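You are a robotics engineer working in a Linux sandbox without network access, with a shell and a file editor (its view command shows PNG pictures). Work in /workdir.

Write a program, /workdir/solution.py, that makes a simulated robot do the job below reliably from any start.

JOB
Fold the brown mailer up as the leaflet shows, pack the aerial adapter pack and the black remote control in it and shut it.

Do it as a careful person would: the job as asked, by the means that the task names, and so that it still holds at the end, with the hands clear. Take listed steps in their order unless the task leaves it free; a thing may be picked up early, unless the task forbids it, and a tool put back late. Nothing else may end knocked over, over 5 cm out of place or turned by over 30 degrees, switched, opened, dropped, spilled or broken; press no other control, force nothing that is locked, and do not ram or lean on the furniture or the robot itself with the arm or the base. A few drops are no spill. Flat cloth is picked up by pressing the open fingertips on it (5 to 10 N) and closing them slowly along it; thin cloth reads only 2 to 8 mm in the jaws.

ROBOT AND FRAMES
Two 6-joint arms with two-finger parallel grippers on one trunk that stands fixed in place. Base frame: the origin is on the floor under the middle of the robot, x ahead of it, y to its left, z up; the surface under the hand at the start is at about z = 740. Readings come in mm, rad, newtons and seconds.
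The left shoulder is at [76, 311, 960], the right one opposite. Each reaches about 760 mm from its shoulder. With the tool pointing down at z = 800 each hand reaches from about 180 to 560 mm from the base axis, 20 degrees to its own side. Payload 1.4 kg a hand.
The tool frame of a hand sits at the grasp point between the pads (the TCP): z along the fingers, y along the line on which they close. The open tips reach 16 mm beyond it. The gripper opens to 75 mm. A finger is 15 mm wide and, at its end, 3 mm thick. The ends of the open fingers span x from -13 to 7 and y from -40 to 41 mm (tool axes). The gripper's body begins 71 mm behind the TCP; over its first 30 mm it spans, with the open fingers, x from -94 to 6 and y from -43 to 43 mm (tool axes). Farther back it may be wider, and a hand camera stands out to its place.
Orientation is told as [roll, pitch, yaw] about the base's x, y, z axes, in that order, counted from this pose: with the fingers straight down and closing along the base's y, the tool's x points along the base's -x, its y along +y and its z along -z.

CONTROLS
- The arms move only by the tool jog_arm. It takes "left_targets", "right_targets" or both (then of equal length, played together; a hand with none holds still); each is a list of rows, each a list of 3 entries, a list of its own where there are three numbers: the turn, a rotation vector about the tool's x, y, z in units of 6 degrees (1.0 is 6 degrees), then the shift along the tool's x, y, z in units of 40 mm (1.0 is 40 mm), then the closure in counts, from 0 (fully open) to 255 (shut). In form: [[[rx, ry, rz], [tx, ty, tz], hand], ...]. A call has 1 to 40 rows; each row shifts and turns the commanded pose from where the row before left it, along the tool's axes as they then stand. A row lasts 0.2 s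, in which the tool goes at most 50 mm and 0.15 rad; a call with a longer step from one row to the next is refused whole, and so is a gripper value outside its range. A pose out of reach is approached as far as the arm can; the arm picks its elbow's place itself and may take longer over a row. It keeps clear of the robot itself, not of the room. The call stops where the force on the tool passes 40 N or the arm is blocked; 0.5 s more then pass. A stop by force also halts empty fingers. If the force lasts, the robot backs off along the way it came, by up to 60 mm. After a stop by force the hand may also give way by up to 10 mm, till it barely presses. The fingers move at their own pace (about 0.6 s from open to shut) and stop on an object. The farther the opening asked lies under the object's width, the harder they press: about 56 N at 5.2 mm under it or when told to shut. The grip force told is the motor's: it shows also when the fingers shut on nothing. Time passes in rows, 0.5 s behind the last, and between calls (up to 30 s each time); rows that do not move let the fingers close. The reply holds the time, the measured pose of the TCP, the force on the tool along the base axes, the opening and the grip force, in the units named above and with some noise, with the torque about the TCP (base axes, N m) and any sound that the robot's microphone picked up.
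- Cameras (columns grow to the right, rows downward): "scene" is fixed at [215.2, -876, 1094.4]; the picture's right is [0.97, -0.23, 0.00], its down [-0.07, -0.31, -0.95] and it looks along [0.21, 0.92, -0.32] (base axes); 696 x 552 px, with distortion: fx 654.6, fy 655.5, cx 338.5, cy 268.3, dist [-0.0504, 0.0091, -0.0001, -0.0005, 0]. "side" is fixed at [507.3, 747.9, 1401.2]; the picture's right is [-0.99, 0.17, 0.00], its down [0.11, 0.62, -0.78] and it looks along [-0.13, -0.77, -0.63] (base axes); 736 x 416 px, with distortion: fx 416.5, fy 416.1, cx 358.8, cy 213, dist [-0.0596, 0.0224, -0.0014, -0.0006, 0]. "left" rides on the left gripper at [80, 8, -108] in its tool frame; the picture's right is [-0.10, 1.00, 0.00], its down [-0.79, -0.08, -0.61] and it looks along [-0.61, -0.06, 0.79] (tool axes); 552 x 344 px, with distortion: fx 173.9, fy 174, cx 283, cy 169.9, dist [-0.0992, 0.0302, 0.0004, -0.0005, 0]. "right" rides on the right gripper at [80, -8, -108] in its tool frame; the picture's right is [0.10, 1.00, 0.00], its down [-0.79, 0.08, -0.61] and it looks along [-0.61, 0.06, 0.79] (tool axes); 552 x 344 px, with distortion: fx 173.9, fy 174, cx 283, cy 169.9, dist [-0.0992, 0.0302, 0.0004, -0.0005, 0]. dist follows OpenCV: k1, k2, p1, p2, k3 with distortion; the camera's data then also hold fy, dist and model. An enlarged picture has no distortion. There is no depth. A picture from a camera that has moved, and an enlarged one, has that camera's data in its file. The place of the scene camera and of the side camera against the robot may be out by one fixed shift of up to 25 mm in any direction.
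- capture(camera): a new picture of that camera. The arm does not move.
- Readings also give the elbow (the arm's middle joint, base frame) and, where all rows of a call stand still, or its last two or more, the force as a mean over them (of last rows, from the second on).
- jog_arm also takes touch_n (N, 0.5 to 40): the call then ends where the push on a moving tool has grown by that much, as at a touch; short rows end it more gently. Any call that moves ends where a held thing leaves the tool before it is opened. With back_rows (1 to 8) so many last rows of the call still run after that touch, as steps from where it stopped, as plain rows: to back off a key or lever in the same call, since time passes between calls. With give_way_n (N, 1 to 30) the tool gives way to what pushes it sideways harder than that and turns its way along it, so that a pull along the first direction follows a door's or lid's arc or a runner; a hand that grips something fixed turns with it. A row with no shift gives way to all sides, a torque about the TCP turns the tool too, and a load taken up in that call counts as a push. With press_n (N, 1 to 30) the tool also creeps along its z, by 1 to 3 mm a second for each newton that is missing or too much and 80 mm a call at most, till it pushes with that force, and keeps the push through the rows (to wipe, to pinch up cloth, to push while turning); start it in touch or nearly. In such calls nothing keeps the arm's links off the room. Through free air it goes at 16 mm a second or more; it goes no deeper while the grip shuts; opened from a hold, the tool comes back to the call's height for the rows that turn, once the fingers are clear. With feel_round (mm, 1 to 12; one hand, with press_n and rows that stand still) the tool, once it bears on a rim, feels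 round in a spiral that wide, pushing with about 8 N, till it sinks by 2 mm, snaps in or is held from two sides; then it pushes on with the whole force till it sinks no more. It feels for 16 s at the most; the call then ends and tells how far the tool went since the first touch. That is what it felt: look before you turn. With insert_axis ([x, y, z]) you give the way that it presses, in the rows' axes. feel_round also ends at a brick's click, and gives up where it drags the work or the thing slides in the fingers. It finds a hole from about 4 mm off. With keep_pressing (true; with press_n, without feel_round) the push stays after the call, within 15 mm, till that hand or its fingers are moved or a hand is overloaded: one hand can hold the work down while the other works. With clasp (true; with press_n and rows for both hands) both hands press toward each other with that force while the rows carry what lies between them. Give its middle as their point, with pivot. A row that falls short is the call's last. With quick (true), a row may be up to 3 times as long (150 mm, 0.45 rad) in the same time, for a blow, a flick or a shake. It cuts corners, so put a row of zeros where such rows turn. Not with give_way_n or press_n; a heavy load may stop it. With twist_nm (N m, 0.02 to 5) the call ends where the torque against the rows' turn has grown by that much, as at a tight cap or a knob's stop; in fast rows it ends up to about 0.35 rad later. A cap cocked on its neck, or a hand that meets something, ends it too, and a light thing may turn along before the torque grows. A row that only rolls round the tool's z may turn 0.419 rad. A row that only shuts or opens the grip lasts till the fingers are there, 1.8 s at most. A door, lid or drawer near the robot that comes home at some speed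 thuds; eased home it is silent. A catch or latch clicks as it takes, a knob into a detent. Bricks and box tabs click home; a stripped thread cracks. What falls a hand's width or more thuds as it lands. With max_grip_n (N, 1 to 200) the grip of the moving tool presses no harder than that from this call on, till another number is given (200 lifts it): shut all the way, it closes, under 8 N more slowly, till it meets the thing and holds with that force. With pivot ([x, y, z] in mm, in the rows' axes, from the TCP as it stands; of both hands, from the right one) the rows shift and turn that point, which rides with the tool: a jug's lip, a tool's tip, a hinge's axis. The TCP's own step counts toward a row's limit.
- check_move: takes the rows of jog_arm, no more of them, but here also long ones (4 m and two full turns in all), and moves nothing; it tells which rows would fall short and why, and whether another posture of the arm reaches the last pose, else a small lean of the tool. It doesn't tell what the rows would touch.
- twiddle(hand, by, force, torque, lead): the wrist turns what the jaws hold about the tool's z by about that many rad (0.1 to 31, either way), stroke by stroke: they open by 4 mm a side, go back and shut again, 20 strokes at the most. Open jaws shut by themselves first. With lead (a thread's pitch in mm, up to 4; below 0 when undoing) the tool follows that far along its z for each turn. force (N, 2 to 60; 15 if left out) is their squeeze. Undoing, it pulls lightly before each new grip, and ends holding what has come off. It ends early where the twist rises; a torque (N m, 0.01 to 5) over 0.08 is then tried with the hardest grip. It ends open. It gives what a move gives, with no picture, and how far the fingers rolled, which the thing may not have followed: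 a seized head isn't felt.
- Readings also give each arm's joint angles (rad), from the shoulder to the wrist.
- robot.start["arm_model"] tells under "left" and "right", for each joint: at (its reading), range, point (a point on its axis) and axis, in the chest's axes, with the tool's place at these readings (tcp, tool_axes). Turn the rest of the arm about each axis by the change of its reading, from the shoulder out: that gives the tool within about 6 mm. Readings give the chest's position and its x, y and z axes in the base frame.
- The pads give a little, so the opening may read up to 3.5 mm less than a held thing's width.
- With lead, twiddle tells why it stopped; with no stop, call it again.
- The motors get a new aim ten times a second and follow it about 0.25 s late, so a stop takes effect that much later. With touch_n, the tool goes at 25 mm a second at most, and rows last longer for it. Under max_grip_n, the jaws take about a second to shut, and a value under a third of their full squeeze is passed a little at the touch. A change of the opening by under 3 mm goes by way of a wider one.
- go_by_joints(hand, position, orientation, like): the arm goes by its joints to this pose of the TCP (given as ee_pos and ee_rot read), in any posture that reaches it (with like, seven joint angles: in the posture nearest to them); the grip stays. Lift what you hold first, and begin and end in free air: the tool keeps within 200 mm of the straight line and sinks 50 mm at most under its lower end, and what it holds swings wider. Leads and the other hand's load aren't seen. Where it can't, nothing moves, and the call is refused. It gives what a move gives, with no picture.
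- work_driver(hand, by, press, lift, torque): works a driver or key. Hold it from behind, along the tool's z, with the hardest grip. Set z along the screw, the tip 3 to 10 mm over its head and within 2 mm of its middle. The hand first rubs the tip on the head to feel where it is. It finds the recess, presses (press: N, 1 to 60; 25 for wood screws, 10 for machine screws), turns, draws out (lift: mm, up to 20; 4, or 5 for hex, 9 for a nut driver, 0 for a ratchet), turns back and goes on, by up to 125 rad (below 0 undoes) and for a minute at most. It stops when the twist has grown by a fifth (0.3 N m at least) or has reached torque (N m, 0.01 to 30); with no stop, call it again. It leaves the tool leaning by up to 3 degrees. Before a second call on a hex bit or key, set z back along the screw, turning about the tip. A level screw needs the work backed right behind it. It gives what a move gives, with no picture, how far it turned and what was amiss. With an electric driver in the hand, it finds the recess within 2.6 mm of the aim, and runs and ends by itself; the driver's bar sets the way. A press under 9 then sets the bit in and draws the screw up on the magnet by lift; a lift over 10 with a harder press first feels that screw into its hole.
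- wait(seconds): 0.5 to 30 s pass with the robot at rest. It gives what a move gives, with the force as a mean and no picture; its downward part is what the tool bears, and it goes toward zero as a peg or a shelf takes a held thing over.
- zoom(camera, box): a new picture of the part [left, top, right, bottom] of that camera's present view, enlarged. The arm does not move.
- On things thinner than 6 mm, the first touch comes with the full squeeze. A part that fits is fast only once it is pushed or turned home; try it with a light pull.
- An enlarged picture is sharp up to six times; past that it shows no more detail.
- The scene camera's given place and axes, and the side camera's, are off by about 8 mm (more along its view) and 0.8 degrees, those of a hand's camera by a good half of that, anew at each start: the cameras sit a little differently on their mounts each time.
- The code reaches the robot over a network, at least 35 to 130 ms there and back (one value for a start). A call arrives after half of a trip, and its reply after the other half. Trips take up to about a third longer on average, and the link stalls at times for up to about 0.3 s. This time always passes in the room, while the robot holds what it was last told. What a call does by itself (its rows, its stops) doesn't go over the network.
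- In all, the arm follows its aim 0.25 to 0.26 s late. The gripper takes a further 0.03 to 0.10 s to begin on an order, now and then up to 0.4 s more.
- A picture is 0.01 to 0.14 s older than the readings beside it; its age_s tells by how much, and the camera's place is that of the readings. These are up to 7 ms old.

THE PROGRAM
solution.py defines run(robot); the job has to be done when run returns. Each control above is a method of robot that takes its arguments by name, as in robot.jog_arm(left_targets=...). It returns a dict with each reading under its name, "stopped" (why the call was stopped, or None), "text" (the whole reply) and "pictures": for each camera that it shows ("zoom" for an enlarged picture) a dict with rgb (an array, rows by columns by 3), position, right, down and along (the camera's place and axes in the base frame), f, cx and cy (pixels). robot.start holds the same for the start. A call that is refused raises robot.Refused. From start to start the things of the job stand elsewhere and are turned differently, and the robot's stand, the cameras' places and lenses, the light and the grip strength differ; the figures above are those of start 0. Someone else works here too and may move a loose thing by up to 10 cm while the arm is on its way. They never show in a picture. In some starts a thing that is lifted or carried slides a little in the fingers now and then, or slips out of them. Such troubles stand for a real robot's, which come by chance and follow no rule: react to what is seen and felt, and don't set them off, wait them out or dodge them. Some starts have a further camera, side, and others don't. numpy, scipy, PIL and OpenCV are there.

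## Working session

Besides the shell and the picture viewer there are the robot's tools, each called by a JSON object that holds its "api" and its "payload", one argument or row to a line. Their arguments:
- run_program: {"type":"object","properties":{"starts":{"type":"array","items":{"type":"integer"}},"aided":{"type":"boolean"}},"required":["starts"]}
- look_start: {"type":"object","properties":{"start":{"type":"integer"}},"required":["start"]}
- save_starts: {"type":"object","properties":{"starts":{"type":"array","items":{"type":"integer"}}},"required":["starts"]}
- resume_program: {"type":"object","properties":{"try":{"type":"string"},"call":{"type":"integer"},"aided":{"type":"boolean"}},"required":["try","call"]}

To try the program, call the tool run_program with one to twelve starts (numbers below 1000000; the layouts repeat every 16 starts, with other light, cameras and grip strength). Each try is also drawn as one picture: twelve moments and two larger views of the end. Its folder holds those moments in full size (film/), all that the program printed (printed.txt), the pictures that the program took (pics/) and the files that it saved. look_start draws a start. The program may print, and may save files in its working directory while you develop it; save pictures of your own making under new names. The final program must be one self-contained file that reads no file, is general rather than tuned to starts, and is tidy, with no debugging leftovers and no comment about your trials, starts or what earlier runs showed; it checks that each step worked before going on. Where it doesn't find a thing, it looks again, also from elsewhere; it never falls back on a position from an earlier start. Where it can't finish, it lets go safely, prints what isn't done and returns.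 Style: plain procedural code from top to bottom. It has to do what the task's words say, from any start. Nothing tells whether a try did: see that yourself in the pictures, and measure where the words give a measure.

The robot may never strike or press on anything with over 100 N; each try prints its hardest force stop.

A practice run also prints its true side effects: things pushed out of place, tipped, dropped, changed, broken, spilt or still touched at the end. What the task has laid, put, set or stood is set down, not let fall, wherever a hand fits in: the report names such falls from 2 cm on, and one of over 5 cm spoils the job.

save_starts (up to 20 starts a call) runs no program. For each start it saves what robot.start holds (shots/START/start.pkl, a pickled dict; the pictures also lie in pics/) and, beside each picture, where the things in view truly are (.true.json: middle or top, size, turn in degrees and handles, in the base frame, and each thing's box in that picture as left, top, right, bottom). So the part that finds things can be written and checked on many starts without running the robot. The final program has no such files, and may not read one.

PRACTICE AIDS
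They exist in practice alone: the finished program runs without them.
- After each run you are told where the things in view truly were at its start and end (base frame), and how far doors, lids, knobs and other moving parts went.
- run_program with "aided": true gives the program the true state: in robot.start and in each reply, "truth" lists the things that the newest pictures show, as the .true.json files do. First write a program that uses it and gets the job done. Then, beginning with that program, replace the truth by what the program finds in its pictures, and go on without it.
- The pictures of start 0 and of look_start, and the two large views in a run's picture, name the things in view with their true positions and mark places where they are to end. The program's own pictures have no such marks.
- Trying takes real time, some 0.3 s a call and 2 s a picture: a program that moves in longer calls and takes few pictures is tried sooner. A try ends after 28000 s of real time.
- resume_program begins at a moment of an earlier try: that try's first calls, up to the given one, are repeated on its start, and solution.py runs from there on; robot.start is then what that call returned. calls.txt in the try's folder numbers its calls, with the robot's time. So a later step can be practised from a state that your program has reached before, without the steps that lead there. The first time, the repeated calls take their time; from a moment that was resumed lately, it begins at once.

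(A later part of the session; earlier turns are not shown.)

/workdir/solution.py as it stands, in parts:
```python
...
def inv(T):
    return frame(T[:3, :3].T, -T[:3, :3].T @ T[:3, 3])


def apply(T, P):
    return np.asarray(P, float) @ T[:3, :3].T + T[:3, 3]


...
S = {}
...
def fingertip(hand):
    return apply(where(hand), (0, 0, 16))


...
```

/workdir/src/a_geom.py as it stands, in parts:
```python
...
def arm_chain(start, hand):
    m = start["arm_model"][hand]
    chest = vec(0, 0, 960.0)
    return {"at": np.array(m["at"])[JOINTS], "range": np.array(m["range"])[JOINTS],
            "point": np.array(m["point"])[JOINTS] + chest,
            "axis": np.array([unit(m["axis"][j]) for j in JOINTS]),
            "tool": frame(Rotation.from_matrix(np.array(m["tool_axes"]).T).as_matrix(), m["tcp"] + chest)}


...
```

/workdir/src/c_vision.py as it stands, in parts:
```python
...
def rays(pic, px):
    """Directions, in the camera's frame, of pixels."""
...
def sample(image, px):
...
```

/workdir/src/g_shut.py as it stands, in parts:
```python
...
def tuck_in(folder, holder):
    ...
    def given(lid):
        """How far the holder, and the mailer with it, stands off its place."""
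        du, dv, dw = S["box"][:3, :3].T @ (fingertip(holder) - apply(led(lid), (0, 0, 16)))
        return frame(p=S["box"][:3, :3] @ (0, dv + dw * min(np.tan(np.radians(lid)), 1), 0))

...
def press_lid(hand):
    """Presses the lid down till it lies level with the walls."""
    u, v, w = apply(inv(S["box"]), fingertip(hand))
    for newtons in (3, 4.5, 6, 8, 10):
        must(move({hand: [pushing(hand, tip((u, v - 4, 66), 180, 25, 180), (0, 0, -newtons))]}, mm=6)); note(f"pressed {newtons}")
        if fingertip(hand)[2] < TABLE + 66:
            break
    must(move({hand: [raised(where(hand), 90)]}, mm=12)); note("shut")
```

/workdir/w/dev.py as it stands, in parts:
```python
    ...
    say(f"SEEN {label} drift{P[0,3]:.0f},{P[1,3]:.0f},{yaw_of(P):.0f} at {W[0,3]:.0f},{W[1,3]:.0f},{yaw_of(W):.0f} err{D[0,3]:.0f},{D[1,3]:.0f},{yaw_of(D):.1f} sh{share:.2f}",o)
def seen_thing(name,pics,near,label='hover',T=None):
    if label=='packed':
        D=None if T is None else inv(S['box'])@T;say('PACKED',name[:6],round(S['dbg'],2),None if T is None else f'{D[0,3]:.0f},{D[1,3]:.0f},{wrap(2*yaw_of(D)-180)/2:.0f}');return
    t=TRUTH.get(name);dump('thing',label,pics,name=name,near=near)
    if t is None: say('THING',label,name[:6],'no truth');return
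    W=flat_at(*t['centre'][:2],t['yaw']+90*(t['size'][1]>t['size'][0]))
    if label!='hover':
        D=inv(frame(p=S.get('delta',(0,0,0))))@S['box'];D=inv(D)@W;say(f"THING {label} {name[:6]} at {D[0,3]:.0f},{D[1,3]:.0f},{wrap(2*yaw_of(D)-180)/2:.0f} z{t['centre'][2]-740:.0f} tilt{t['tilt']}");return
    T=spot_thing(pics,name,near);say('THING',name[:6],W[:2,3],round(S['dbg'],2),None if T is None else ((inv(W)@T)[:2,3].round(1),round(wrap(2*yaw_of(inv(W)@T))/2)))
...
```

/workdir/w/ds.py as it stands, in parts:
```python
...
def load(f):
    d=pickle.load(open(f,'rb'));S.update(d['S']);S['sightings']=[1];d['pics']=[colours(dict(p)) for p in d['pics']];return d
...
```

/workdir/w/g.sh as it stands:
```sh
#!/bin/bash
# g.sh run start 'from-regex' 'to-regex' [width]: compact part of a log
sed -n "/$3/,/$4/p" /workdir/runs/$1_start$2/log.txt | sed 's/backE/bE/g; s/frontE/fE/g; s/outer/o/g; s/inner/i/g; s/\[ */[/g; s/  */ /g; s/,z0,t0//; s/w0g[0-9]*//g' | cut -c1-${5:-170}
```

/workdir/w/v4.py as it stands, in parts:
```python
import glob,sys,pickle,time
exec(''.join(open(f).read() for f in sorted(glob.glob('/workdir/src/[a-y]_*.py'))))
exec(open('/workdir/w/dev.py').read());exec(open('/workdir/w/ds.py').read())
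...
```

{"api": "resume_program", "payload": {
  "try": "086_start28",
  "call": 180,
  "aided": true
}}

```text
start 28: the program ran to its end; ended at 458 s after 24 calls; force stops 0; side effects: none; picture: runs/087_start28/film.png
truly, at the start (base frame, mm): brown mailer middle [396.0, -84.0, 741.0], turned -135.0 degrees; aerial adapter pack middle [425.0, -437.0, 750.0], turned 87.0 degrees; brown mailer inside top [399.0, -87.0, 743.0], turned -135.0 degrees; black remote control middle [555.0, 219.0, 749.0], turned 101.0 degrees; brown mailer right outer wall middle [309.0, -173.0, 741.0], turned to -0.0 degrees (shut 90.0, open 0.0); brown mailer right back ear middle [377.0, -227.0, 741.0], turned to 0.0 degrees (shut 90.0, open 0.0); brown mailer right wall top middle [284.0, -198.0, 741.0], turned to 0.0 degrees (shut 90.0, open 0.0); brown mailer right inner wall middle [260.0, -223.0, 741.0], turned to 0.0 degrees (shut 90.0, open 0.0); brown mailer right front ear middle [254.0, -105.0, 741.0], turned to -0.0 degrees (shut 90.0, open 0.0); brown mailer back wall middle [459.0, -146.0, 741.0], turned to -0.0 degrees (shut 90.0, open 0.0); brown mailer right lid wing middle [447.0, -282.0, 741.0], turned to 0.0 degrees (shut 90.0, open 0.0); brown mailer front wall middle [334.0, -23.0, 741.0], turned to 0.0 degrees (shut 90.0, open 0.0); brown mailer lid middle [521.0, -207.0, 741.0], turned to -0.0 degrees (shut 90.0, open 0.0); brown mailer left back ear middle [539.0, -63.0, 741.0], turned to 0.0 degrees (shut 90.0, open 0.0); brown mailer left outer wall middle [484.0, 5.0, 741.0], turned to -0.0 degrees (shut 90.0, open 0.0); brown mailer tuck flap middle [580.0, -265.0, 741.0], turned to -0.0 degrees (shut 90.0, open 0.0)
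truly, at the end (base frame, mm): brown mailer middle [407.0, 2.0, 741.0], turned -91.0 degrees; aerial adapter pack middle [425.0, -437.0, 750.0], turned 87.0 degrees; brown mailer inside top [411.0, 2.0, 743.0], turned -91.0 degrees; black remote control middle [404.0, 430.0, 749.0], turned 90.0 degrees; brown mailer right lid wing middle [475.0, -104.0, 859.0], turned to 0.8 degrees (shut 90.0, open 0.0); brown mailer left lid wing middle [478.0, 107.0, 859.0], turned to 0.1 degrees (shut 90.0, open 0.0); brown mailer left wall top middle [409.0, 93.0, 805.0], turned to 89.3 degrees (shut 90.0, open 0.0); brown mailer right inner wall middle [404.0, -192.0, 743.0], turned to 0.4 degrees (shut 90.0, open 0.0); brown mailer right wall top middle [405.0, -157.0, 742.0], turned to 0.9 degrees (shut 90.0, open 0.0); brown mailer left outer wall middle [409.0, 96.0, 773.0], turned to 89.5 degrees (shut 90.0, open 0.0); brown mailer left front ear middle [377.0, 93.0, 772.0], turned to 89.5 degrees (shut 90.0, open 0.0); brown mailer right front ear middle [374.0, -83.0, 772.0], turned to 98.3 degrees (shut 90.0, open 0.0); brown mailer left inner wall middle [409.0, 89.0, 774.0], turned to 90.0 degrees (shut 90.0, open 0.0); brown mailer right outer wall middle [405.0, -123.0, 742.0], turned to 0.2 degrees (shut 90.0, open 0.0); brown mailer right back ear middle [441.0, -85.0, 774.0], turned to 97.4 degrees (shut 90.0, open 0.0); brown mailer left back ear middle [443.0, 92.0, 774.0], turned to 89.4 degrees (shut 90.0, open 0.0)
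truly, parts that move: brown mailer right outer wall turns from 90 (shut) to 0 (open) degrees: -0 at the start, -0 to 6.4 on the way, 0.2 at the end; brown mailer right back ear turns from 90 (shut) to 0 (open) degrees: 0 at the start, -73.2 to 172 on the way, 97.4 at the end; brown mailer right wall top turns from 90 (shut) to 0 (open) degrees: 0 at the start, 0 to 1 on the way, 0.9 at the end; brown mailer right inner wall turns from 90 (shut) to 0 (open) degrees: 0 at the start, 0 to 0.5 on the way, 0.4 at the end; brown mailer right front ear turns from 90 (shut) to 0 (open) degrees: -0 at the start, -32.5 to 172 on the way, 98.3 at the end; brown mailer back wall turns from 90 (shut) to 0 (open) degrees: -0 at the start, -0 to 159.7 on the way, 84.3 at the end; brown mailer right lid wing turns from 90 (shut) to 0 (open) degrees: 0 at the start, 0 to 6.7 on the way, 0.8 at the end; brown mailer front wall turns from 90 (shut) to 0 (open) degrees: 0 at the start, 0 to 150.6 on the way, 89 at the end
```

```bash
cd /workdir && w/g.sh 087 28 resumed 'MARK end' 190
```

```text
resumed t=401 L[-214 -22 170]F[0 -1 0] R[217 -15 169]F[0 -1 1] off1,0,-0 bE+=97 bE-=89 fE+=98 fE-=90 i-=89 o-=90 top-=90
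held t=412 L[-210 0 121]F[1 0 0] R[58 -57 39]F[-1 -2 19]w3g60 off1,1,-0,z1,t0 back=84 front=89
behind t=414 L[-91 20 80]F[-1 0 2] off1,1,-0,z1,t0 
rolled t=420 L[-85 20 18]F[0 0 -1]w22g0 off1,1,-0,z1,t0 
squeezed t=423 L[-87 20 19]F[-2 -1 0]w9g36 R[54 -56 43]F[2 -1 1]w3g60 off3,1,-0,z1,t0 
gripped t=426 L[-86 20 19]F[-2 -1 1]w13g0 off3,1,-0,z1,t0 i-=93 top-=86
palm 2 t=433 L[-91 17 6]F[0 -2 30]w10g3 off3,3,-0,z1,t0 i-=90 top-=90
palm 2 t=443 off3,3,-0,z1,t0 
seated t=450 L[-202 -31 118]F[0 0 0]w30g0 off3,3,-0,z1,t0 
let go t=455 R[195 -57 133]F[0 -1 0]w39g0 off3,3,-0 
SEEN main drift3,3,-0 at 407,-1,-91 err-1,-0,0.1 sh0.94 back=nan>84 lid=nan>-1 o-=90>90
MARK end call 204
```

```bash
cd /workdir && sed -n '1,59p' src/a_geom.py; sed -n '1,85p' src/c_vision.py; sed -n '/^def adjust/,/^def silhouette/p' src/c_vision.py; python3 -m pyflakes --version
```

```text
import re
from contextlib import suppress
from itertools import product

import numpy as np
import cv2
from scipy.spatial.transform import Rotation

# ---------------------------------------------------------------- frames

HANDS = ("left", "right")
SIDE = {"left": 1, "right": -1}
OTHER = {"left": "right", "right": "left"}
TABLE = 740.0
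DOWN = np.diag([-1.0, 1.0, -1.0])


def vec(*a):
    return np.array(a, float)


def unit(v):
    v = np.asarray(v, float)
    return v / np.linalg.norm(v)


def rot(rv):
    return cv2.Rodrigues(np.asarray(rv, float))[0]


def rotvec(R):
    return Rotation.from_matrix(R).as_rotvec()


def rot_z(deg):
    return rot([0, 0, np.radians(deg)])


def frame(R=np.eye(3), p=(0, 0, 0)):
    T = np.eye(4)
    T[:3, :3] = R
    T[:3, 3] = p
    return T


def inv(T):
    return frame(T[:3, :3].T, -T[:3, :3].T @ T[:3, 3])


def apply(T, P):
    return np.asarray(P, float) @ T[:3, :3].T + T[:3, 3]


def turn_about(point, axis, rad):
    R = rot(np.asarray(axis, float) * rad)
    return frame(R, point - R @ point)


def twist(x):

# ---------------------------------------------------------------- seeing


def camera_pose(pic):
    R = np.array([pic["right"], pic["down"], pic["along"]], float).T
    return frame(Rotation.from_matrix(R).as_matrix(), pic["position"])


def project(pic, P):
    """Pixels of points given in the camera's own frame; nan for those that it cannot see."""
    z = np.where(P[..., 2] > 15, P[..., 2], np.nan)
    x, y = P[..., 0] / z, P[..., 1] / z
    if "dist" in pic:
        k1, k2, p1, p2, k3 = pic["dist"]
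        r2 = x * x + y * y
        g = 1 + r2 * (k1 + r2 * (k2 + r2 * k3))
        x, y = x * g + 2 * p1 * x * y + p2 * (r2 + 2 * x * x), y * g + p1 * (r2 + 2 * y * y) + 2 * p2 * x * y
    return np.stack([pic["cx"] + pic["f"] * x, pic["cy"] + pic.get("fy", pic["f"]) * y], -1)


def rays(pic, px):
    """Directions, in the camera's frame, of pixels."""
    K = np.array([[pic["f"], 0, pic["cx"]], [0, pic.get("fy", pic["f"]), pic["cy"]], [0, 0, 1.0]])
    stop = (cv2.TERM_CRITERIA_COUNT, 30, 0)
    xy = cv2.undistortPointsIter(np.asarray(px, float).reshape(-1, 1, 2), K,
                                 np.array(pic.get("dist", np.zeros(5)), float), None, None, stop)[:, 0]
    return np.c_[xy, np.ones(len(xy))]


def sample(image, px):
    px = np.nan_to_num(px, nan=-1e4).clip(-1e4, 1e4).astype(np.float32)
    flat = px.reshape(-1, 2)
    pad = np.zeros((-len(flat) % 1000, 2), np.float32)
    grid = np.vstack([flat, pad]).reshape(-1, 1000, 2)
    out = cv2.remap(image, grid, None, cv2.INTER_LINEAR, borderMode=cv2.BORDER_CONSTANT, borderValue=(np.nan,) * 4)
    return out.reshape((-1,) + image.shape[2:])[:len(flat)].reshape(px.shape[:-1] + image.shape[2:])


def outline_points(polygon, spacing):
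    """Points along a polygon's sides, with the outward direction at each."""
    P = np.array(polygon, float)
    Q = np.roll(P, -1, 0)
    turn = np.sign(np.sum(P[:, 0] * Q[:, 1] - P[:, 1] * Q[:, 0]))
    points, normals = [], []
    for a, b in zip(P, Q):
        length = np.linalg.norm(b - a)
        n = int(round(length / spacing))
        for i in range(n):
            points.append(a + (b - a) * (i + 0.5) / n)
            normals.append(turn * vec(b[1] - a[1], a[0] - b[0]) / length)
    return np.array(points).reshape(-1, 2), np.array(normals).reshape(-1, 2)


def in_polygon(polygon, P):
    A = np.array(polygon, float)
    B = np.roll(A, -1, 0)
    x, y = P[..., 0, None], P[..., 1, None]
    dy = np.where(B[:, 1] == A[:, 1], 1e-9, B[:, 1] - A[:, 1])
    crossing = ((A[:, 1] > y) != (B[:, 1] > y)) & (x < A[:, 0] + (y - A[:, 1]) * (B[:, 0] - A[:, 0]) / dy)
    return crossing.sum(-1) % 2 == 1


def on_blank(P):
    return np.any([in_polygon(p[3], P) for p in PANELS.values()], 0)


def blank_edges(spacing=4.0):
    points, normals = [], []
    for _, _, _, polygon in PANELS.values():
        p, n = outline_points(polygon, spacing)
        free = ~on_blank(p + 1.0 * n)
        points.append(p[free])
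        normals.append(n[free])
    for slot in SLOTS:
        p, n = outline_points(slot, spacing)
        points.append(p)
        normals.append(-n)
    p, n = np.vstack(points), np.vstack(normals)
    return np.c_[p, np.full(len(p), CARD)], np.c_[n, np.zeros(len(n))]


BLANK_EDGE, BLANK_NORMAL = blank_edges()


def adjust():
    """Fits the errors of both arms and the blank's places to all sightings."""
    x = np.r_[S["error"]["left"], S["error"]["right"], np.ravel(S["places"])]
    step = np.r_[ERROR_SD, 1, 1, 1] * 1e-3
    for _ in range(3):
        H, g = 1e-4 * np.eye(len(x)), np.zeros(len(x))
        terms = []
        for i, hand in enumerate(HANDS):
            def prior(e):
                off = true_pose(hand, S["usual"][hand], e) - forward(S["chain"][hand], S["usual"][hand])[0]
                return (np.r_[e[:12], off[:3, 3]] - ERROR_MEAN) / ERROR_SD
            own = np.arange(15) + 15 * i
            terms.append((own, *slope(prior, x[own], step[:15]), 1.0))
        for pic, place, C, whiten in S["sightings"]:
            def miss(e):
                D = inv(flat_at(*e[15:]) @ C) @ camera_at(pic, e)
                return whiten @ np.r_[D[:3, 3], cv2.Rodrigues(D[:3, :3])[0][:, 0]]
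            own = np.r_[np.arange(15) + 15 * HANDS.index(pic["hand"]), np.arange(3) + 30 + 3 * place]
            r, J = slope(miss, x[own], step)
            terms.append((own, r, J, (1 + r @ r / 20) ** -0.5))
        for own, r, J, weight in terms:
            H[np.ix_(own, own)] += weight * J.T @ J
            g[own] += weight * J.T @ r
        x = x - np.linalg.solve(H, g)
    S["error"] = {hand: x[15 * i:15 * i + 15] for i, hand in enumerate(HANDS)}
    S["places"] = list(x[30:].reshape(-1, 3))
    S["box"] = flat_at(*S["places"][-1])
    S["dbg"] = np.array([t[1] for t in terms[2:]])


PLAIN = {"f": 100.0, "cx": 220.0, "cy": 140.0}
PLAIN_RAYS = np.dstack([*np.meshgrid((np.arange(440) - 220) / 100, (np.arange(280) - 140) / 100), np.ones((280, 440))])
PANEL_EDGES = {name: outline_points(panel[3], 4.0) for name, panel in PANELS.items()}
def silhouette(view, frames):
python3.13: No module named pyflakes
```

```bash
cd /workdir && python3 - <<'E'
import pickle
s=pickle.load(open('shots/3/start.pkl','rb'));print([k for k in s if 'chest' in k],s['chest position'])
s=open('src/c_vision.py').read();i=s.index('def rays(');j=s.index('def sample(');open('src/c_vision.py','w').write(s[:i]+s[j:])
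E
grep -n "rays(" src/*.py w/dev.py | head -3
cat > w/final.py <<'E'
"""writes the final solution.py: src without dev hooks"""
import re,glob,ast,sys
HOOKS={'note','stage','seen','seen_thing','say','dump','failed'}
src=''.join(open(f).read() for f in sorted(glob.glob('/workdir/src/[a-y]_*.py')))
lines=src.split('\n');cuts=[]
def is_hook(n):
    if isinstance(n,ast.Expr) and isinstance(n.value,ast.Call) and isinstance(n.value.func,ast.Name): return n.value.func.id in HOOKS
    if isinstance(n,ast.Assign) and isinstance(n.targets[0],ast.Subscript): return getattr(n.targets[0].slice,'value',None)=='dbg'
for n in ast.walk(ast.parse(src)):
    if is_hook(n): assert n.lineno==n.end_lineno;cuts.append((n.lineno-1,n.col_offset,n.end_col_offset))
for l,a,b in sorted(cuts,reverse=True):
    t=lines[l];t=(t[:a].rstrip().rstrip(';')+t[b:]) if t[:a].strip() else (t[:a]+t[b:].lstrip('; '))
    lines[l]=t if t.strip() else None
out='\n'.join(l for l in lines if l is not None)
out=re.sub(r'\n+# ----','\n\n\n# ----',out).rstrip()+'\n'
tree=ast.parse(out)
used={n.id for n in ast.walk(tree) if isinstance(n,ast.Name) and isinstance(n.ctx,ast.Load)}
top=[n.name for n in tree.body if isinstance(n,(ast.FunctionDef,ast.ClassDef))]+[t.id for n in tree.body if isinstance(n,ast.Assign) for t in ast.walk(n.targets[0]) if isinstance(t,ast.Name)]
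print('unused',[t for t in top if t not in used and t!='run'],'twice',{t for t in top if top.count(t)>1})
import builtins
for f in tree.body:
    if isinstance(f,ast.FunctionDef):
        st={n.id for n in ast.walk(f) if isinstance(n,ast.Name) and isinstance(n.ctx,ast.Store)}|{a.arg for a in ast.walk(f) if isinstance(a,ast.arg)}|{n.name for n in ast.walk(f) if isinstance(n,(ast.FunctionDef,ast.ExceptHandler)) and n is not f}
        ld={n.id for n in ast.walk(f) if isinstance(n,ast.Name) and isinstance(n.ctx,ast.Load)}
        u=st-ld-{'_',None};m=ld-st-set(top)-set(dir(builtins))-{'np','cv2','re','suppress','product','Rotation'}
        if u or m: print(f.name,'unused',u,'missing',m)
print('semicolons',[l.strip()[:50] for l in out.split('\n') if '; ' in l and '"""' not in l and not l.strip().startswith('#')])
print('long',sum(len(l)>125 for l in out.split('\n')),'lines',out.count('\n'))
open(sys.argv[1] if len(sys.argv)>1 else '/workdir/solution.py','w').write(out)
E
python3 w/final.py w/cand.py
```

```text
['chest position', 'chest axes'] [0.1, -0.0, 959.9]
unused [] twice set()
tuck_in unused {'du'} missing set()
press_lid unused {'w'} missing set()
semicolons []
long 12 lines 1597
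```

```bash
cd /workdir && sed -i 's/chest = vec(0, 0, 960.0)/chest = vec(*start["chest position"])/' src/a_geom.py && python3 - <<'E'
import glob,re,json,numpy as np
def things(n): return {t['name'][:5]:t['centre'][:2] for f in glob.glob(f'shots/{n}/pics/*.true.json') for t in json.load(open(f))['things'] if t['name'][:5] in('aeria','black')}
n=0
for f in sorted(glob.glob('runs/0[78]*/log.txt')):
    s=int(re.search(r'start(\d+)',f)[1]);T=things(s%16);txt=open(f).read();o=[]
    if 'surveyed' not in txt: continue
    n+=1
    for k in T:
        m=re.findall(r'THING %s\w* +\[ *([-\d.]+) +([-\d.]+) *\]'%k,txt)
        P=np.array(m,float)
        if len(P) and (np.linalg.norm(P[0]-T[k])>6 or len(P)>2 or (len(P)==2 and abs(abs(P[1,1])-425)>18)): o.append((k,T[k],P.tolist()))
    if o: print(f[5:17],o)
print(n)
E
```

```text
075_start22/ [('aeria', [312.0, -479.0], [[312.0, -479.0], [312.0, -479.0]])]
076_start25/ [('black', [331.0, 259.0], [[331.0, 259.0], [430.0, 244.0], [430.0, 244.0]])]
076_start26/ [('aeria', [386.0, -381.0], [[386.0, -476.0], [386.0, -476.0]])]
082_start17/ [('aeria', [354.0, -286.0], [[354.0, -286.0], [388.0, -400.0], [388.0, -400.0], [401.0, -423.0]])]
082_start31/ [('black', [354.0, 287.0], [[354.0, 287.0], [378.0, 363.0], [378.0, 363.0]])]
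084_start17/ [('black', [441.0, 231.0], [[441.0, 231.0], [413.0, 427.0], [412.0, 27.0]])]
084_start20/ [('aeria', [338.0, -267.0], [[255.0, -241.0], [253.0, -240.0]])]
084_start22/ [('black', [257.0, 230.0], [[257.0, 230.0], [405.0, 425.0], [405.0, 42.0]])]
084_start26/ [('black', [559.0, 201.0], [[559.0, 201.0], [399.0, 419.0], [371.0, 301.0]])]
084_start31/ [('black', [354.0, 287.0], [[354.0, 287.0], [400.0, 426.0], [420.0, 27.0]])]
086_start19/ [('black', [381.0, 302.0], [[381.0, 302.0], [433.0, 327.0], [433.0, 327.0], [407.0, 432.0]])]
086_start22/ [('black', [257.0, 230.0], [[306.0, 242.0], [336.0, 249.0], [336.0, 249.0], [405.0, 426.0]])]
086_start25/ [('black', [331.0, 259.0], [[279.0, 241.0], [273.0, 239.0], [408.0, 429.0]])]
086_start45/ [('black', [520.0, 355.0], [[520.0, 355.0], [403.0, 419.0], [358.0, 175.0]])]
44
```

```bash
cd /workdir && f() { grep "THING\|taken\|parked\|stop:\|^carried\|^set\|released\|PACKED" runs/$1/log.txt | grep -A$3 -m1 "$2" | sed 's/\[ */[/g; s/  */ /g; s/off.*//' | cut -c1-130; echo; }; f 086_start45 "THING black \[403" 12; f 084_start26 "THING black \[399" 11; f 086_start22 "THING black" 8;  f 086_start25 "THING black" 6; f 086_start19 "THING black" 8
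```

```text
THING black [306. 242.] 0.85 (array([-9.3, 1.7]), 1)
THING black [336. 249.] 0.87 (array([-5.3, 0.9]), -1)
THING black [336. 249.] 0.92 (array([-5.3, 0.9]), -1)
taken t=60 L[14 -301 6]F[-1 0 1]w39g28 R[-3 243 132]F[-1 0 0]w70g0 
parked t=66 L[-56 -479 7]F[1 1 1]w65g0 
carried t=196 L[1 -57 33]F[0 0 2]w2g58 
carried t=212 L[0 -56 34]F[-1 -2 0]w2g58 
 stop: stopped in row 21 (left hand): the held thing left the tool; the commanded pose is now the measured one clicks 0
 stop: stopped in row 2 (right hand): the held thing left the tool; the commanded pose is now the measured one clicks 0

THING black [279. 241.] 0.86 (array([-2.7, -8.6]), 2)
THING black [273. 239.] 0.88 (array([-1.8, 0.8]), -1)
taken t=61 L[-284 206 6]F[-1 0 0]w39g30 R[146 -134 135]F[1 0 0]w70g0 
parked t=67 L[-317 426 8]F[0 1 0]w65g0 
carried t=189 R[2 -56 36]F[0 1 0]w2g52 
carried t=205 R[-2 -56 37]F[2 -1 0]w2g52 
 stop: stopped in row 3 (right hand): the held thing left the tool; the commanded pose is now the measured one clicks 0

THING black [381. 302.] 0.85 (array([-6.7, -2.5]), -1)
taken t=39 L[403 -25 6]F[0 0 0]w0g30 
THING black [433. 327.] 0.9 (array([-7. , -3.5]), -1)
THING black [433. 327.] 0.88 (array([-5.5, -1.8]), -1)
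taken t=53 L[413 -82 6]F[0 1 1]w39g31 
parked t=58 L[519 -85 6]F[0 0 1]w65g0 
 stop: stopped in row 28 (right hand): the force on the tool passed its limit at 40 N (the readings are from after th clicks 0
carried t=201 L[0 -56 33]F[-1 -2 1]w2g54 
carried t=217 L[0 -56 35]F[2 3 0]w2g53 
```

```bash
cd /workdir && f() { grep "THING\|taken\|parked\|stop:\|^carried\|^set\|released\|PACKED" runs/$1/log.txt | tail -$2 | sed 's/\[ */[/g; s/  */ /g; s/off.*//' | cut -c1-130; echo; }; f 086_start45 24 | head -16; f 084_start26 17 | head -12; ls runs/086_start45/film | tr '\n' ' '; grep -n "" runs/086_start45/calls.txt | sed -n '222,240p' | cut -d: -f2 | tr '\n' ';'
```

```text
 stop: stopped in row 21 (right hand): the held thing left the tool; the commanded pose is now the measured one clicks 0
 stop: stopped in row 2 (right hand): the held thing left the tool; the commanded pose is now the measured one clicks 0
THING aerial [399. -431.] 0.83 (array([1., -6.]), 0)
taken t=469 L[-209 -17 170]F[-1 0 0]w0g38 R[429 -10 7]F[0 0 1]w44g28 
carried t=473 R[30 -6 92]F[2 -3 1]w44g29 
THING held aerial at 30,-0,-0 z91 tilt1
set t=476 R[25 -1 15]F[1 -3 0]w44g29 
released t=480 R[178 -47 100]F[0 0 0]w52g0 
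PACKED aerial 0.76 26,6,0
THING black [403. 419.] 0.93 (array([4., -6.]), 0)
taken t=492 L[-419 -5 7]F[1 0 2]w39g27 R[220 -17 170]F[0 -1 0]w0g36 
 stop: stopped in row 17 (left hand): the held thing left the tool; the commanded pose is now the measured one clicks 2
carried t=497 L[-52 -47 101]F[1 0 0]w0g13 
THING held black at -176,-45,1 z9 tilt0
set t=497 
released t=502 L[-182 -44 103]F[0 0 2]w48g0 
PACKED aerial 0.7 28,4,1
THING black [399. 419.] 0.94 (array([1.1, -4. ]), -2)
taken t=477 L[-434 -9 8]F[0 -1 1]w39g30 R[203 -9 168]F[0 -1 0]w0g36 
 stop: stopped in row 11 (left hand): the held thing left the tool; the commanded pose is now the measured one clicks 2
carried t=481 L[-230 -47 58]F[0 -1 0]w1g0 
THING held black at -316,-32,3 z9 tilt0
set t=481 
released t=485 L[-184 -50 101]F[-1 -1 0]w48g0 
PACKED black 0.19 None
THING black [371. 301.] 0.91 (array([0.8, -5. ]), -2)
taken t=497 L[-316 -37 5]F[1 0 0]w39g30 
carried t=500 L[-36 -6 92]F[-2 -2 0]w39g30 
00_0s.png 01_35s.png 02_58s.png 03_93s.png 04_122s.png 05_157s.png 06_200s.png 07_251s.png 08_314s.png 09_415s.png 10_524s.png 11_645s.png 222 495.6 s jog_arm;223 496.4 s go_by_joints;224 497.2 s go_by_joints;225 497.3 s capture;226 498.9 s jog_arm;227 502.0 s jog_arm;228 503.8 s jog_arm;229 503.9 s capture;230 504.0 s capture;231 508.0 s jog_arm;232 508.1 s capture;233 510.0 s jog_arm;234 513.4 s jog_arm;235 517.2 s jog_arm;236 517.3 s capture;237 519.8 s jog_arm;238 521.2 s jog_arm;239 524.2 s jog_arm;240 526.0 s jog_arm;
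```

```bash
cd /workdir && python3 - <<'E'
def sub(f,a,b):
    s=open(f).read();assert s.count(a)==1,(f,a,s.count(a));open(f,'w').write(s.replace(a,b))
sub('src/g_shut.py','du, dv, dw = S','_, dv, dw = S')
sub('src/g_shut.py','u, v, w = apply(inv(S["box"]), fingertip(hand))','u, v, _ = apply(inv(S["box"]), fingertip(hand))')
E
python3 w/final.py && python3 -m py_compile solution.py && cp solution.py w/final_v1.py
```

```text
unused [] twice set()
semicolons []
long 12 lines 1597
```

{"api": "run_program", "payload": {
  "starts": [96,97,98,99,101,102,104,106,110,111]
}}

```text
start 96: the program ran to its end; ended at 124 s after 68 calls; force stops 1, the hardest at 40 N; side effects: none; picture: runs/088_start96/film.png
truly, at the start (base frame, mm): brown mailer middle [388.0, 44.0, 741.0], turned 121.0 degrees; aerial adapter pack middle [436.0, -421.0, 750.0], turned 39.0 degrees; brown mailer inside top [385.0, 42.0, 743.0], turned 121.0 degrees; black remote control middle [423.0, 341.0, 749.0], turned -9.0 degrees; brown mailer left lid wing middle [292.0, -136.0, 741.0], turned to 0.0 degrees (shut 90.0, open 0.0); brown mailer left back ear middle [373.0, -99.0, 741.0], turned to 0.0 degrees (shut 90.0, open 0.0); brown mailer lid middle [238.0, -45.0, 741.0], turned to -0.0 degrees (shut 90.0, open 0.0); brown mailer back wall middle [313.0, -1.0, 741.0], turned to -0.0 degrees (shut 90.0, open 0.0); brown mailer left outer wall middle [452.0, -63.0, 741.0], turned to -0.0 degrees (shut 90.0, open 0.0); brown mailer tuck flap middle [167.0, -88.0, 741.0], turned to -0.0 degrees (shut 90.0, open 0.0); brown mailer left wall top middle [470.0, -93.0, 741.0], turned to 0.0 degrees (shut 90.0, open 0.0); brown mailer left inner wall middle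 [488.0, -123.0, 741.0], turned to 0.0 degrees (shut 90.0, open 0.0); brown mailer right lid wing middle [184.0, 45.0, 741.0], turned to 0.0 degrees (shut 90.0, open 0.0); brown mailer right back ear middle [255.0, 98.0, 741.0], turned to 0.0 degrees (shut 90.0, open 0.0); brown mailer left front ear middle [522.0, -10.0, 741.0], turned to -0.0 degrees (shut 90.0, open 0.0); brown mailer front wall middle [464.0, 89.0, 741.0], turned to 0.0 degrees (shut 90.0, open 0.0)
truly, at the end (base frame, mm): brown mailer middle [372.0, 50.0, 742.0], turned 179.0 degrees; aerial adapter pack middle [389.0, -433.0, 750.0], turned -2.0 degrees; brown mailer inside top [372.0, 46.0, 743.0], turned 179.0 degrees; black remote control middle [400.0, 425.0, 749.0], turned -89.0 degrees; brown mailer tuck flap middle [369.0, -205.0, 766.0], turned to 1.2 degrees (shut 90.0, open 0.0); brown mailer front wall middle [373.0, 138.0, 742.0], turned to 1.0 degrees (shut 90.0, open 0.0); brown mailer lid middle [370.0, -123.0, 751.0], turned to 10.6 degrees (shut 90.0, open 0.0); brown mailer right front ear middle [258.0, 138.0, 742.0], turned to 0.4 degrees (shut 90.0, open 0.0); brown mailer right lid wing middle [264.0, -122.0, 752.0], turned to 1.0 degrees (shut 90.0, open 0.0); brown mailer left lid wing middle [475.0, -125.0, 751.0], turned to 0.1 degrees (shut 90.0, open 0.0); brown mailer left front ear middle [488.0, 136.0, 742.0], turned to 0.4 degrees (shut 90.0, open 0.0); brown mailer right outer wall middle [247.0, 52.0, 742.0], turned to 0.5 degrees (shut 90.0, open 0.0); brown mailer back wall middle [371.0, -38.0, 742.0], turned to -0.8 degrees (shut 90.0, open 0.0); brown mailer right wall top middle [212.0, 52.0, 742.0], turned to -0.1 degrees (shut 90.0, open 0.0); brown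 mailer right back ear middle [256.0, -35.0, 742.0], turned to 0.3 degrees (shut 90.0, open 0.0); brown mailer right inner wall middle [178.0, 53.0, 743.0], turned to -0.0 degrees (shut 90.0, open 0.0)
truly, parts that move: brown mailer left lid wing turns from 90 (shut) to 0 (open) degrees: 0 at the start, 0 to 0.1 on the way, 0.1 at the end; brown mailer left back ear turns from 90 (shut) to 0 (open) degrees: 0 at the start, 0 to 0.3 on the way, 0.2 at the end; brown mailer lid turns from 90 (shut) to 0 (open) degrees: -0 at the start, -0 to 33 on the way, 10.6 at the end; brown mailer back wall turns from 90 (shut) to 0 (open) degrees: -0 at the start, -0.8 to 8.8 on the way, -0.8 at the end; brown mailer left outer wall turns from 90 (shut) to 0 (open) degrees: -0 at the start, -0 to 0.3 on the way, 0.1 at the end; brown mailer tuck flap turns from 90 (shut) to 0 (open) degrees: -0 at the start, -0 to 1.4 on the way, 1.2 at the end; brown mailer left wall top turns from 90 (shut) to 0 (open) degrees: 0 at the start, 0 to 0 on the way, -0 at the end; brown mailer left inner wall turns from 90 (shut) to 0 (open) degrees: 0 at the start, 0 to 0 on the way, 0 at the end
Stopped, as a move was cut short: stopped in row 14 (left hand): the force on the tool passed its limit at 40 N (the readings are from after the stop); the commanded pose is now the measured one. Not done: fold the back wall, fold the front wall, fold the ears in, roll the side walls, pack the things, shut the lid.

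start 97: the program ran to its end; ended at 666 s after 286 calls; force stops 0; side effects: none; picture: runs/088_start97/film.png
truly, at the start (base frame, mm): brown mailer middle [410.0, -27.0, 741.0], turned -64.0 degrees; aerial adapter pack middle [354.0, -286.0, 750.0], turned -69.0 degrees; brown mailer inside top [413.0, -25.0, 743.0], turned -64.0 degrees; black remote control middle [441.0, 231.0, 749.0], turned 148.0 degrees; brown mailer left front ear middle [282.0, 40.0, 741.0], turned to -0.0 degrees (shut 90.0, open 0.0); brown mailer left wall top middle [341.0, 118.0, 741.0], turned to 0.0 degrees (shut 90.0, open 0.0); brown mailer left outer wall middle [356.0, 86.0, 741.0], turned to -0.0 degrees (shut 90.0, open 0.0); brown mailer left inner wall middle [326.0, 149.0, 741.0], turned to 0.0 degrees (shut 90.0, open 0.0); brown mailer front wall middle [330.0, -64.0, 741.0], turned to 0.0 degrees (shut 90.0, open 0.0); brown mailer left back ear middle [438.0, 115.0, 741.0], turned to 0.0 degrees (shut 90.0, open 0.0); brown mailer back wall middle [489.0, 11.0, 741.0], turned to -0.0 degrees (shut 90.0, open 0.0); brown mailer left lid wing middle [522.0, 144.0, 741.0], turned to 0.0 degrees (shut 90.0, open 0.0); brown mailer right front ear middle [381.0, -168.0, 741.0], turned to -0.0 degrees (shut 90.0, open 0.0); brown mailer right outer wall middle [463.0, -139.0, 741.0], turned to -0.0 degrees (shut 90.0, open 0.0); brown mailer lid middle [567.0, 49.0, 741.0], turned to -0.0 degrees (shut 90.0, open 0.0); brown mailer right back ear middle [537.0, -93.0, 741.0], turned to 0.0 degrees (shut 90.0, open 0.0)
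truly, at the end (base frame, mm): brown mailer middle [441.0, 33.0, 741.0], turned -87.0 degrees; brown mailer inside top [445.0, 33.0, 743.0], turned -87.0 degrees; black remote control middle [444.0, 67.0, 752.0], turned 94.0 degrees; brown mailer left wall top middle [436.0, 123.0, 805.0], turned to 89.4 degrees (shut 90.0, open 0.0); brown mailer left front ear middle [404.0, 121.0, 772.0], turned to 89.5 degrees (shut 90.0, open 0.0); brown mailer left outer wall middle [435.0, 127.0, 773.0], turned to 89.5 degrees (shut 90.0, open 0.0); brown mailer left inner wall middle [436.0, 120.0, 774.0], turned to 89.9 degrees (shut 90.0, open 0.0); brown mailer left lid wing middle [442.0, 110.0, 779.0], turned to 103.3 degrees (shut 90.0, open 0.0); brown mailer left back ear middle [469.0, 125.0, 773.0], turned to 89.5 degrees (shut 90.0, open 0.0); brown mailer right wall top middle [446.0, -57.0, 805.0], turned to 89.1 degrees (shut 90.0, open 0.0); brown mailer right front ear middle [414.0, -59.0, 772.0], turned to 89.5 degrees (shut 90.0, open 0.0); brown mailer right outer wall middle [446.0, -60.0, 773.0], turned to 89.5 degrees (shut 90.0, open 0.0); brown mailer lid middle [446.0, 34.0, 802.0], turned to 95.8 degrees (shut 90.0, open 0.0); brown mailer right inner wall middle [446.0, -53.0, 774.0], turned to 90.3 degrees (shut 90.0, open 0.0); brown mailer right lid wing middle [451.0, -43.0, 779.0], turned to 103.2 degrees (shut 90.0, open 0.0); brown mailer right back ear middle [479.0, -55.0, 773.0], turned to 89.5 degrees (shut 90.0, open 0.0)
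truly, parts that move: brown mailer left front ear turns from 90 (shut) to 0 (open) degrees: -0 at the start, -27.5 to 172 on the way, 89.5 at the end; brown mailer left wall top turns from 90 (shut) to 0 (open) degrees: 0 at the start, 0 to 90.4 on the way, 89.4 at the end; brown mailer left outer wall turns from 90 (shut) to 0 (open) degrees: -0 at the start, -0 to 90.3 on the way, 89.5 at the end; brown mailer left inner wall turns from 90 (shut) to 0 (open) degrees: 0 at the start, 0 to 111.2 on the way, 89.9 at the end; brown mailer front wall turns from 90 (shut) to 0 (open) degrees: 0 at the start, 0 to 148.8 on the way, 88.8 at the end; brown mailer left back ear turns from 90 (shut) to 0 (open) degrees: 0 at the start, -39.2 to 172 on the way, 89.5 at the end; brown mailer back wall turns from 90 (shut) to 0 (open) degrees: -0 at the start, -0 to 150.2 on the way, 86.6 at the end; brown mailer left lid wing turns from 90 (shut) to 0 (open) degrees: 0 at the start, 0 to 172 on the way, 103.3 at the end
The mailer is folded, packed and shut.

start 98: the program ran to its end; ended at 637 s after 283 calls; force stops 0; side effects: none; picture: runs/088_start98/film.png
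truly, at the start (base frame, mm): brown mailer middle [319.0, 28.0, 741.0], turned -71.0 degrees; aerial adapter pack middle [335.0, -336.0, 750.0], turned -42.0 degrees; brown mailer inside top [323.0, 29.0, 743.0], turned -71.0 degrees; black remote control middle [403.0, 321.0, 749.0], turned -102.0 degrees; brown mailer right front ear middle [276.0, -110.0, 741.0], turned to -0.0 degrees (shut 90.0, open 0.0); brown mailer right outer wall middle [361.0, -90.0, 741.0], turned to -0.0 degrees (shut 90.0, open 0.0); brown mailer right wall top middle [372.0, -123.0, 741.0], turned to 0.0 degrees (shut 90.0, open 0.0); brown mailer right inner wall middle [384.0, -156.0, 741.0], turned to 0.0 degrees (shut 90.0, open 0.0); brown mailer right back ear middle [439.0, -52.0, 741.0], turned to 0.0 degrees (shut 90.0, open 0.0); brown mailer front wall middle [237.0, -1.0, 741.0], turned to 0.0 degrees (shut 90.0, open 0.0); brown mailer back wall middle [403.0, 57.0, 741.0], turned to -0.0 degrees (shut 90.0, open 0.0); brown mailer right lid wing middle [519.0, -14.0, 741.0], turned to 0.0 degrees (shut 90.0, open 0.0); brown mailer left front ear middle [200.0, 107.0, 741.0], turned to -0.0 degrees (shut 90.0, open 0.0); brown mailer lid middle [484.0, 85.0, 741.0], turned to -0.0 degrees (shut 90.0, open 0.0); brown mailer left outer wall middle [278.0, 146.0, 741.0], turned to -0.0 degrees (shut 90.0, open 0.0); brown mailer left back ear middle [363.0, 165.0, 741.0], turned to 0.0 degrees (shut 90.0, open 0.0)
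truly, at the end (base frame, mm): brown mailer middle [445.0, 35.0, 741.0], turned -85.0 degrees; aerial adapter pack middle [445.0, 5.0, 753.0], turned 5.0 degrees; brown mailer inside top [449.0, 35.0, 743.0], turned -85.0 degrees; black remote control middle [447.0, 69.0, 752.0], turned -86.0 degrees; brown mailer left wall top middle [436.0, 125.0, 805.0], turned to 89.5 degrees (shut 90.0, open 0.0); brown mailer left front ear middle [405.0, 121.0, 772.0], turned to 89.5 degrees (shut 90.0, open 0.0); brown mailer left outer wall middle [436.0, 128.0, 773.0], turned to 89.6 degrees (shut 90.0, open 0.0); brown mailer left inner wall middle [436.0, 121.0, 774.0], turned to 89.8 degrees (shut 90.0, open 0.0); brown mailer left lid wing middle [439.0, 111.0, 780.0], turned to 103.3 degrees (shut 90.0, open 0.0); brown mailer left back ear middle [467.0, 127.0, 772.0], turned to 89.5 degrees (shut 90.0, open 0.0); brown mailer right wall top middle [453.0, -55.0, 804.0], turned to 90.5 degrees (shut 90.0, open 0.0); brown mailer right front ear middle [422.0, -58.0, 772.0], turned to 89.5 degrees (shut 90.0, open 0.0); brown mailer lid middle [446.0, 35.0, 802.0], turned to 92.3 degrees (shut 90.0, open 0.0); brown mailer right outer wall middle [454.0, -58.0, 773.0], turned to 89.6 degrees (shut 90.0, open 0.0); brown mailer right inner wall middle [453.0, -51.0, 773.0], turned to 88.8 degrees (shut 90.0, open 0.0); brown mailer right lid wing middle [454.0, -41.0, 780.0], turned to 103.1 degrees (shut 90.0, open 0.0)
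truly, parts that move: brown mailer right front ear turns from 90 (shut) to 0 (open) degrees: -0 at the start, -32.4 to 172 on the way, 89.5 at the end; brown mailer right outer wall turns from 90 (shut) to 0 (open) degrees: -0 at the start, -0 to 90.4 on the way, 89.6 at the end; brown mailer right wall top turns from 90 (shut) to 0 (open) degrees: 0 at the start, 0 to 91.6 on the way, 90.5 at the end; brown mailer right inner wall turns from 90 (shut) to 0 (open) degrees: 0 at the start, 0 to 111.1 on the way, 88.8 at the end; brown mailer right back ear turns from 90 (shut) to 0 (open) degrees: 0 at the start, -73.4 to 159.2 on the way, 89.5 at the end; brown mailer front wall turns from 90 (shut) to 0 (open) degrees: 0 at the start, 0 to 150.5 on the way, 89.9 at the end; brown mailer back wall turns from 90 (shut) to 0 (open) degrees: -0 at the start, -0.1 to 159.8 on the way, 90.2 at the end; brown mailer right lid wing turns from 90 (shut) to 0 (open) degrees: 0 at the start, 0 to 172 on the way, 103.1 at the end
The mailer is folded, packed and shut.

start 99: the program ran to its end; ended at 646 s after 281 calls; force stops 0; side effects: none; picture: runs/088_start99/film.png
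truly, at the start (base frame, mm): brown mailer middle [461.0, -92.0, 741.0], turned 106.0 degrees; aerial adapter pack middle [422.0, -440.0, 750.0], turned -89.0 degrees; brown mailer inside top [458.0, -93.0, 743.0], turned 106.0 degrees; black remote control middle [381.0, 302.0, 749.0], turned -77.0 degrees; brown mailer left lid wing middle [322.0, -241.0, 741.0], turned to 0.0 degrees (shut 90.0, open 0.0); brown mailer lid middle [294.0, -140.0, 741.0], turned to -0.0 degrees (shut 90.0, open 0.0); brown mailer left back ear middle [410.0, -226.0, 741.0], turned to 0.0 degrees (shut 90.0, open 0.0); brown mailer right lid wing middle [264.0, -39.0, 741.0], turned to 0.0 degrees (shut 90.0, open 0.0); brown mailer back wall middle [377.0, -116.0, 741.0], turned to -0.0 degrees (shut 90.0, open 0.0); brown mailer right back ear middle [346.0, -5.0, 741.0], turned to 0.0 degrees (shut 90.0, open 0.0); brown mailer tuck flap middle [214.0, -163.0, 741.0], turned to -0.0 degrees (shut 90.0, open 0.0); brown mailer right inner wall middle [408.0, 95.0, 741.0], turned to 0.0 degrees (shut 90.0, open 0.0); brown mailer right wall top middle [417.0, 62.0, 741.0], turned to 0.0 degrees (shut 90.0, open 0.0); brown mailer right outer wall middle [427.0, 28.0, 741.0], turned to -0.0 degrees (shut 90.0, open 0.0); brown mailer left outer wall middle [496.0, -212.0, 741.0], turned to -0.0 degrees (shut 90.0, open 0.0); brown mailer left wall top middle [505.0, -246.0, 741.0], turned to 0.0 degrees (shut 90.0, open 0.0)
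truly, at the end (base frame, mm): brown mailer middle [448.0, 41.0, 741.0], turned -84.0 degrees; aerial adapter pack middle [455.0, 13.0, 753.0], turned 8.0 degrees; brown mailer inside top [452.0, 42.0, 743.0], turned -84.0 degrees; black remote control middle [451.0, 75.0, 752.0], turned -84.0 degrees; brown mailer left wall top middle [438.0, 131.0, 805.0], turned to 90.2 degrees (shut 90.0, open 0.0); brown mailer left front ear middle [406.0, 127.0, 772.0], turned to 89.5 degrees (shut 90.0, open 0.0); brown mailer left outer wall middle [438.0, 134.0, 773.0], turned to 89.6 degrees (shut 90.0, open 0.0); brown mailer left inner wall middle [439.0, 127.0, 774.0], turned to 89.2 degrees (shut 90.0, open 0.0); brown mailer left lid wing middle [441.0, 117.0, 780.0], turned to 103.2 degrees (shut 90.0, open 0.0); brown mailer left back ear middle [469.0, 134.0, 771.0], turned to 89.5 degrees (shut 90.0, open 0.0); brown mailer right wall top middle [458.0, -49.0, 805.0], turned to 88.5 degrees (shut 90.0, open 0.0); brown mailer right front ear middle [426.0, -52.0, 772.0], turned to 89.5 degrees (shut 90.0, open 0.0); brown mailer lid middle [448.0, 41.0, 802.0], turned to 91.2 degrees (shut 90.0, open 0.0); brown mailer right outer wall middle [458.0, -52.0, 773.0], turned to 89.6 degrees (shut 90.0, open 0.0); brown mailer right inner wall middle [457.0, -45.0, 774.0], turned to 90.9 degrees (shut 90.0, open 0.0); brown mailer right lid wing middle [457.0, -35.0, 780.0], turned to 103.1 degrees (shut 90.0, open 0.0)
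truly, parts that move: brown mailer left lid wing turns from 90 (shut) to 0 (open) degrees: 0 at the start, 0 to 172 on the way, 103.2 at the end; brown mailer lid turns from 90 (shut) to 0 (open) degrees: -0 at the start, -25.5 to 91.3 on the way, 91.2 at the end; brown mailer left back ear turns from 90 (shut) to 0 (open) degrees: 0 at the start, -77.5 to 172 on the way, 89.5 at the end; brown mailer right lid wing turns from 90 (shut) to 0 (open) degrees: 0 at the start, 0 to 172 on the way, 103.1 at the end; brown mailer back wall turns from 90 (shut) to 0 (open) degrees: -0 at the start, -0 to 161 on the way, 91.1 at the end; brown mailer right back ear turns from 90 (shut) to 0 (open) degrees: 0 at the start, -77.5 to 172 on the way, 89.5 at the end; brown mailer tuck flap turns from 90 (shut) to 0 (open) degrees: -0 at the start, -0 to 115.2 on the way, 88.3 at the end; brown mailer right inner wall turns from 90 (shut) to 0 (open) degrees: 0 at the start, 0 to 111.6 on the way, 90.9 at the end
The mailer is folded, packed and shut.

start 101: the program ran to its end; ended at 602 s after 264 calls; force stops 0; side effects: none; picture: runs/088_start101/film.png
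truly, at the start (base frame, mm): brown mailer middle [462.0, -77.0, 741.0], turned 151.0 degrees; aerial adapter pack middle [400.0, -526.0, 750.0], turned 163.0 degrees; brown mailer inside top [460.0, -81.0, 743.0], turned 151.0 degrees; black remote control middle [489.0, 159.0, 749.0], turned 107.0 degrees; brown mailer lid middle [377.0, -229.0, 741.0], turned to -0.0 degrees (shut 90.0, open 0.0); brown mailer right lid wing middle [285.0, -178.0, 741.0], turned to 0.0 degrees (shut 90.0, open 0.0); brown mailer tuck flap middle [336.0, -301.0, 741.0], turned to -0.0 degrees (shut 90.0, open 0.0); brown mailer back wall middle [419.0, -154.0, 741.0], turned to -0.0 degrees (shut 90.0, open 0.0); brown mailer right back ear middle [320.0, -96.0, 741.0], turned to 0.0 degrees (shut 90.0, open 0.0); brown mailer left lid wing middle [468.0, -281.0, 741.0], turned to 0.0 degrees (shut 90.0, open 0.0); brown mailer left back ear middle [520.0, -209.0, 741.0], turned to 0.0 degrees (shut 90.0, open 0.0); brown mailer right outer wall middle [353.0, -16.0, 741.0], turned to -0.0 degrees (shut 90.0, open 0.0); brown mailer right wall top middle [323.0, 1.0, 741.0], turned to 0.0 degrees (shut 90.0, open 0.0); brown mailer right inner wall middle [293.0, 18.0, 741.0], turned to 0.0 degrees (shut 90.0, open 0.0); brown mailer left outer wall middle [571.0, -139.0, 741.0], turned to -0.0 degrees (shut 90.0, open 0.0); brown mailer front wall middle [505.0, -1.0, 741.0], turned to 0.0 degrees (shut 90.0, open 0.0)
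truly, at the end (base frame, mm): brown mailer middle [445.0, 35.0, 741.0], turned -85.0 degrees; aerial adapter pack middle [448.0, 9.0, 753.0], turned -173.0 degrees; brown mailer inside top [449.0, 35.0, 743.0], turned -85.0 degrees; black remote control middle [446.0, 68.0, 752.0], turned 93.0 degrees; brown mailer left wall top middle [437.0, 124.0, 805.0], turned to 89.5 degrees (shut 90.0, open 0.0); brown mailer left front ear middle [405.0, 121.0, 772.0], turned to 89.5 degrees (shut 90.0, open 0.0); brown mailer left outer wall middle [437.0, 128.0, 773.0], turned to 89.6 degrees (shut 90.0, open 0.0); brown mailer left inner wall middle [438.0, 121.0, 774.0], turned to 89.8 degrees (shut 90.0, open 0.0); brown mailer left lid wing middle [440.0, 111.0, 780.0], turned to 103.3 degrees (shut 90.0, open 0.0); brown mailer left back ear middle [468.0, 127.0, 771.0], turned to 89.5 degrees (shut 90.0, open 0.0); brown mailer right wall top middle [454.0, -55.0, 805.0], turned to 88.7 degrees (shut 90.0, open 0.0); brown mailer right front ear middle [422.0, -58.0, 772.0], turned to 89.5 degrees (shut 90.0, open 0.0); brown mailer right outer wall middle [454.0, -59.0, 773.0], turned to 89.6 degrees (shut 90.0, open 0.0); brown mailer right inner wall middle [453.0, -51.0, 774.0], turned to 90.7 degrees (shut 90.0, open 0.0); brown mailer lid middle [446.0, 35.0, 802.0], turned to 91.4 degrees (shut 90.0, open 0.0); brown mailer right lid wing middle [453.0, -42.0, 780.0], turned to 103.2 degrees (shut 90.0, open 0.0)
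truly, parts that move: brown mailer lid turns from 90 (shut) to 0 (open) degrees: -0 at the start, -23.9 to 91.4 on the way, 91.4 at the end; brown mailer right lid wing turns from 90 (shut) to 0 (open) degrees: 0 at the start, 0 to 172 on the way, 103.2 at the end; brown mailer tuck flap turns from 90 (shut) to 0 (open) degrees: -0 at the start, -0.3 to 115.2 on the way, 88.2 at the end; brown mailer back wall turns from 90 (shut) to 0 (open) degrees: -0 at the start, -0 to 160.7 on the way, 91 at the end; brown mailer right back ear turns from 90 (shut) to 0 (open) degrees: 0 at the start, -76.4 to 172 on the way, 89.5 at the end; brown mailer left lid wing turns from 90 (shut) to 0 (open) degrees: 0 at the start, 0 to 172 on the way, 103.3 at the end; brown mailer left back ear turns from 90 (shut) to 0 (open) degrees: 0 at the start, -76.4 to 172 on the way, 89.5 at the end; brown mailer right outer wall turns from 90 (shut) to 0 (open) degrees: -0 at the start, -0 to 90.2 on the way, 89.6 at the end
The mailer is folded, packed and shut.

start 102: the program ran to its end; ended at 653 s after 292 calls; force stops 0; side effects: none; picture: runs/088_start102/film.png
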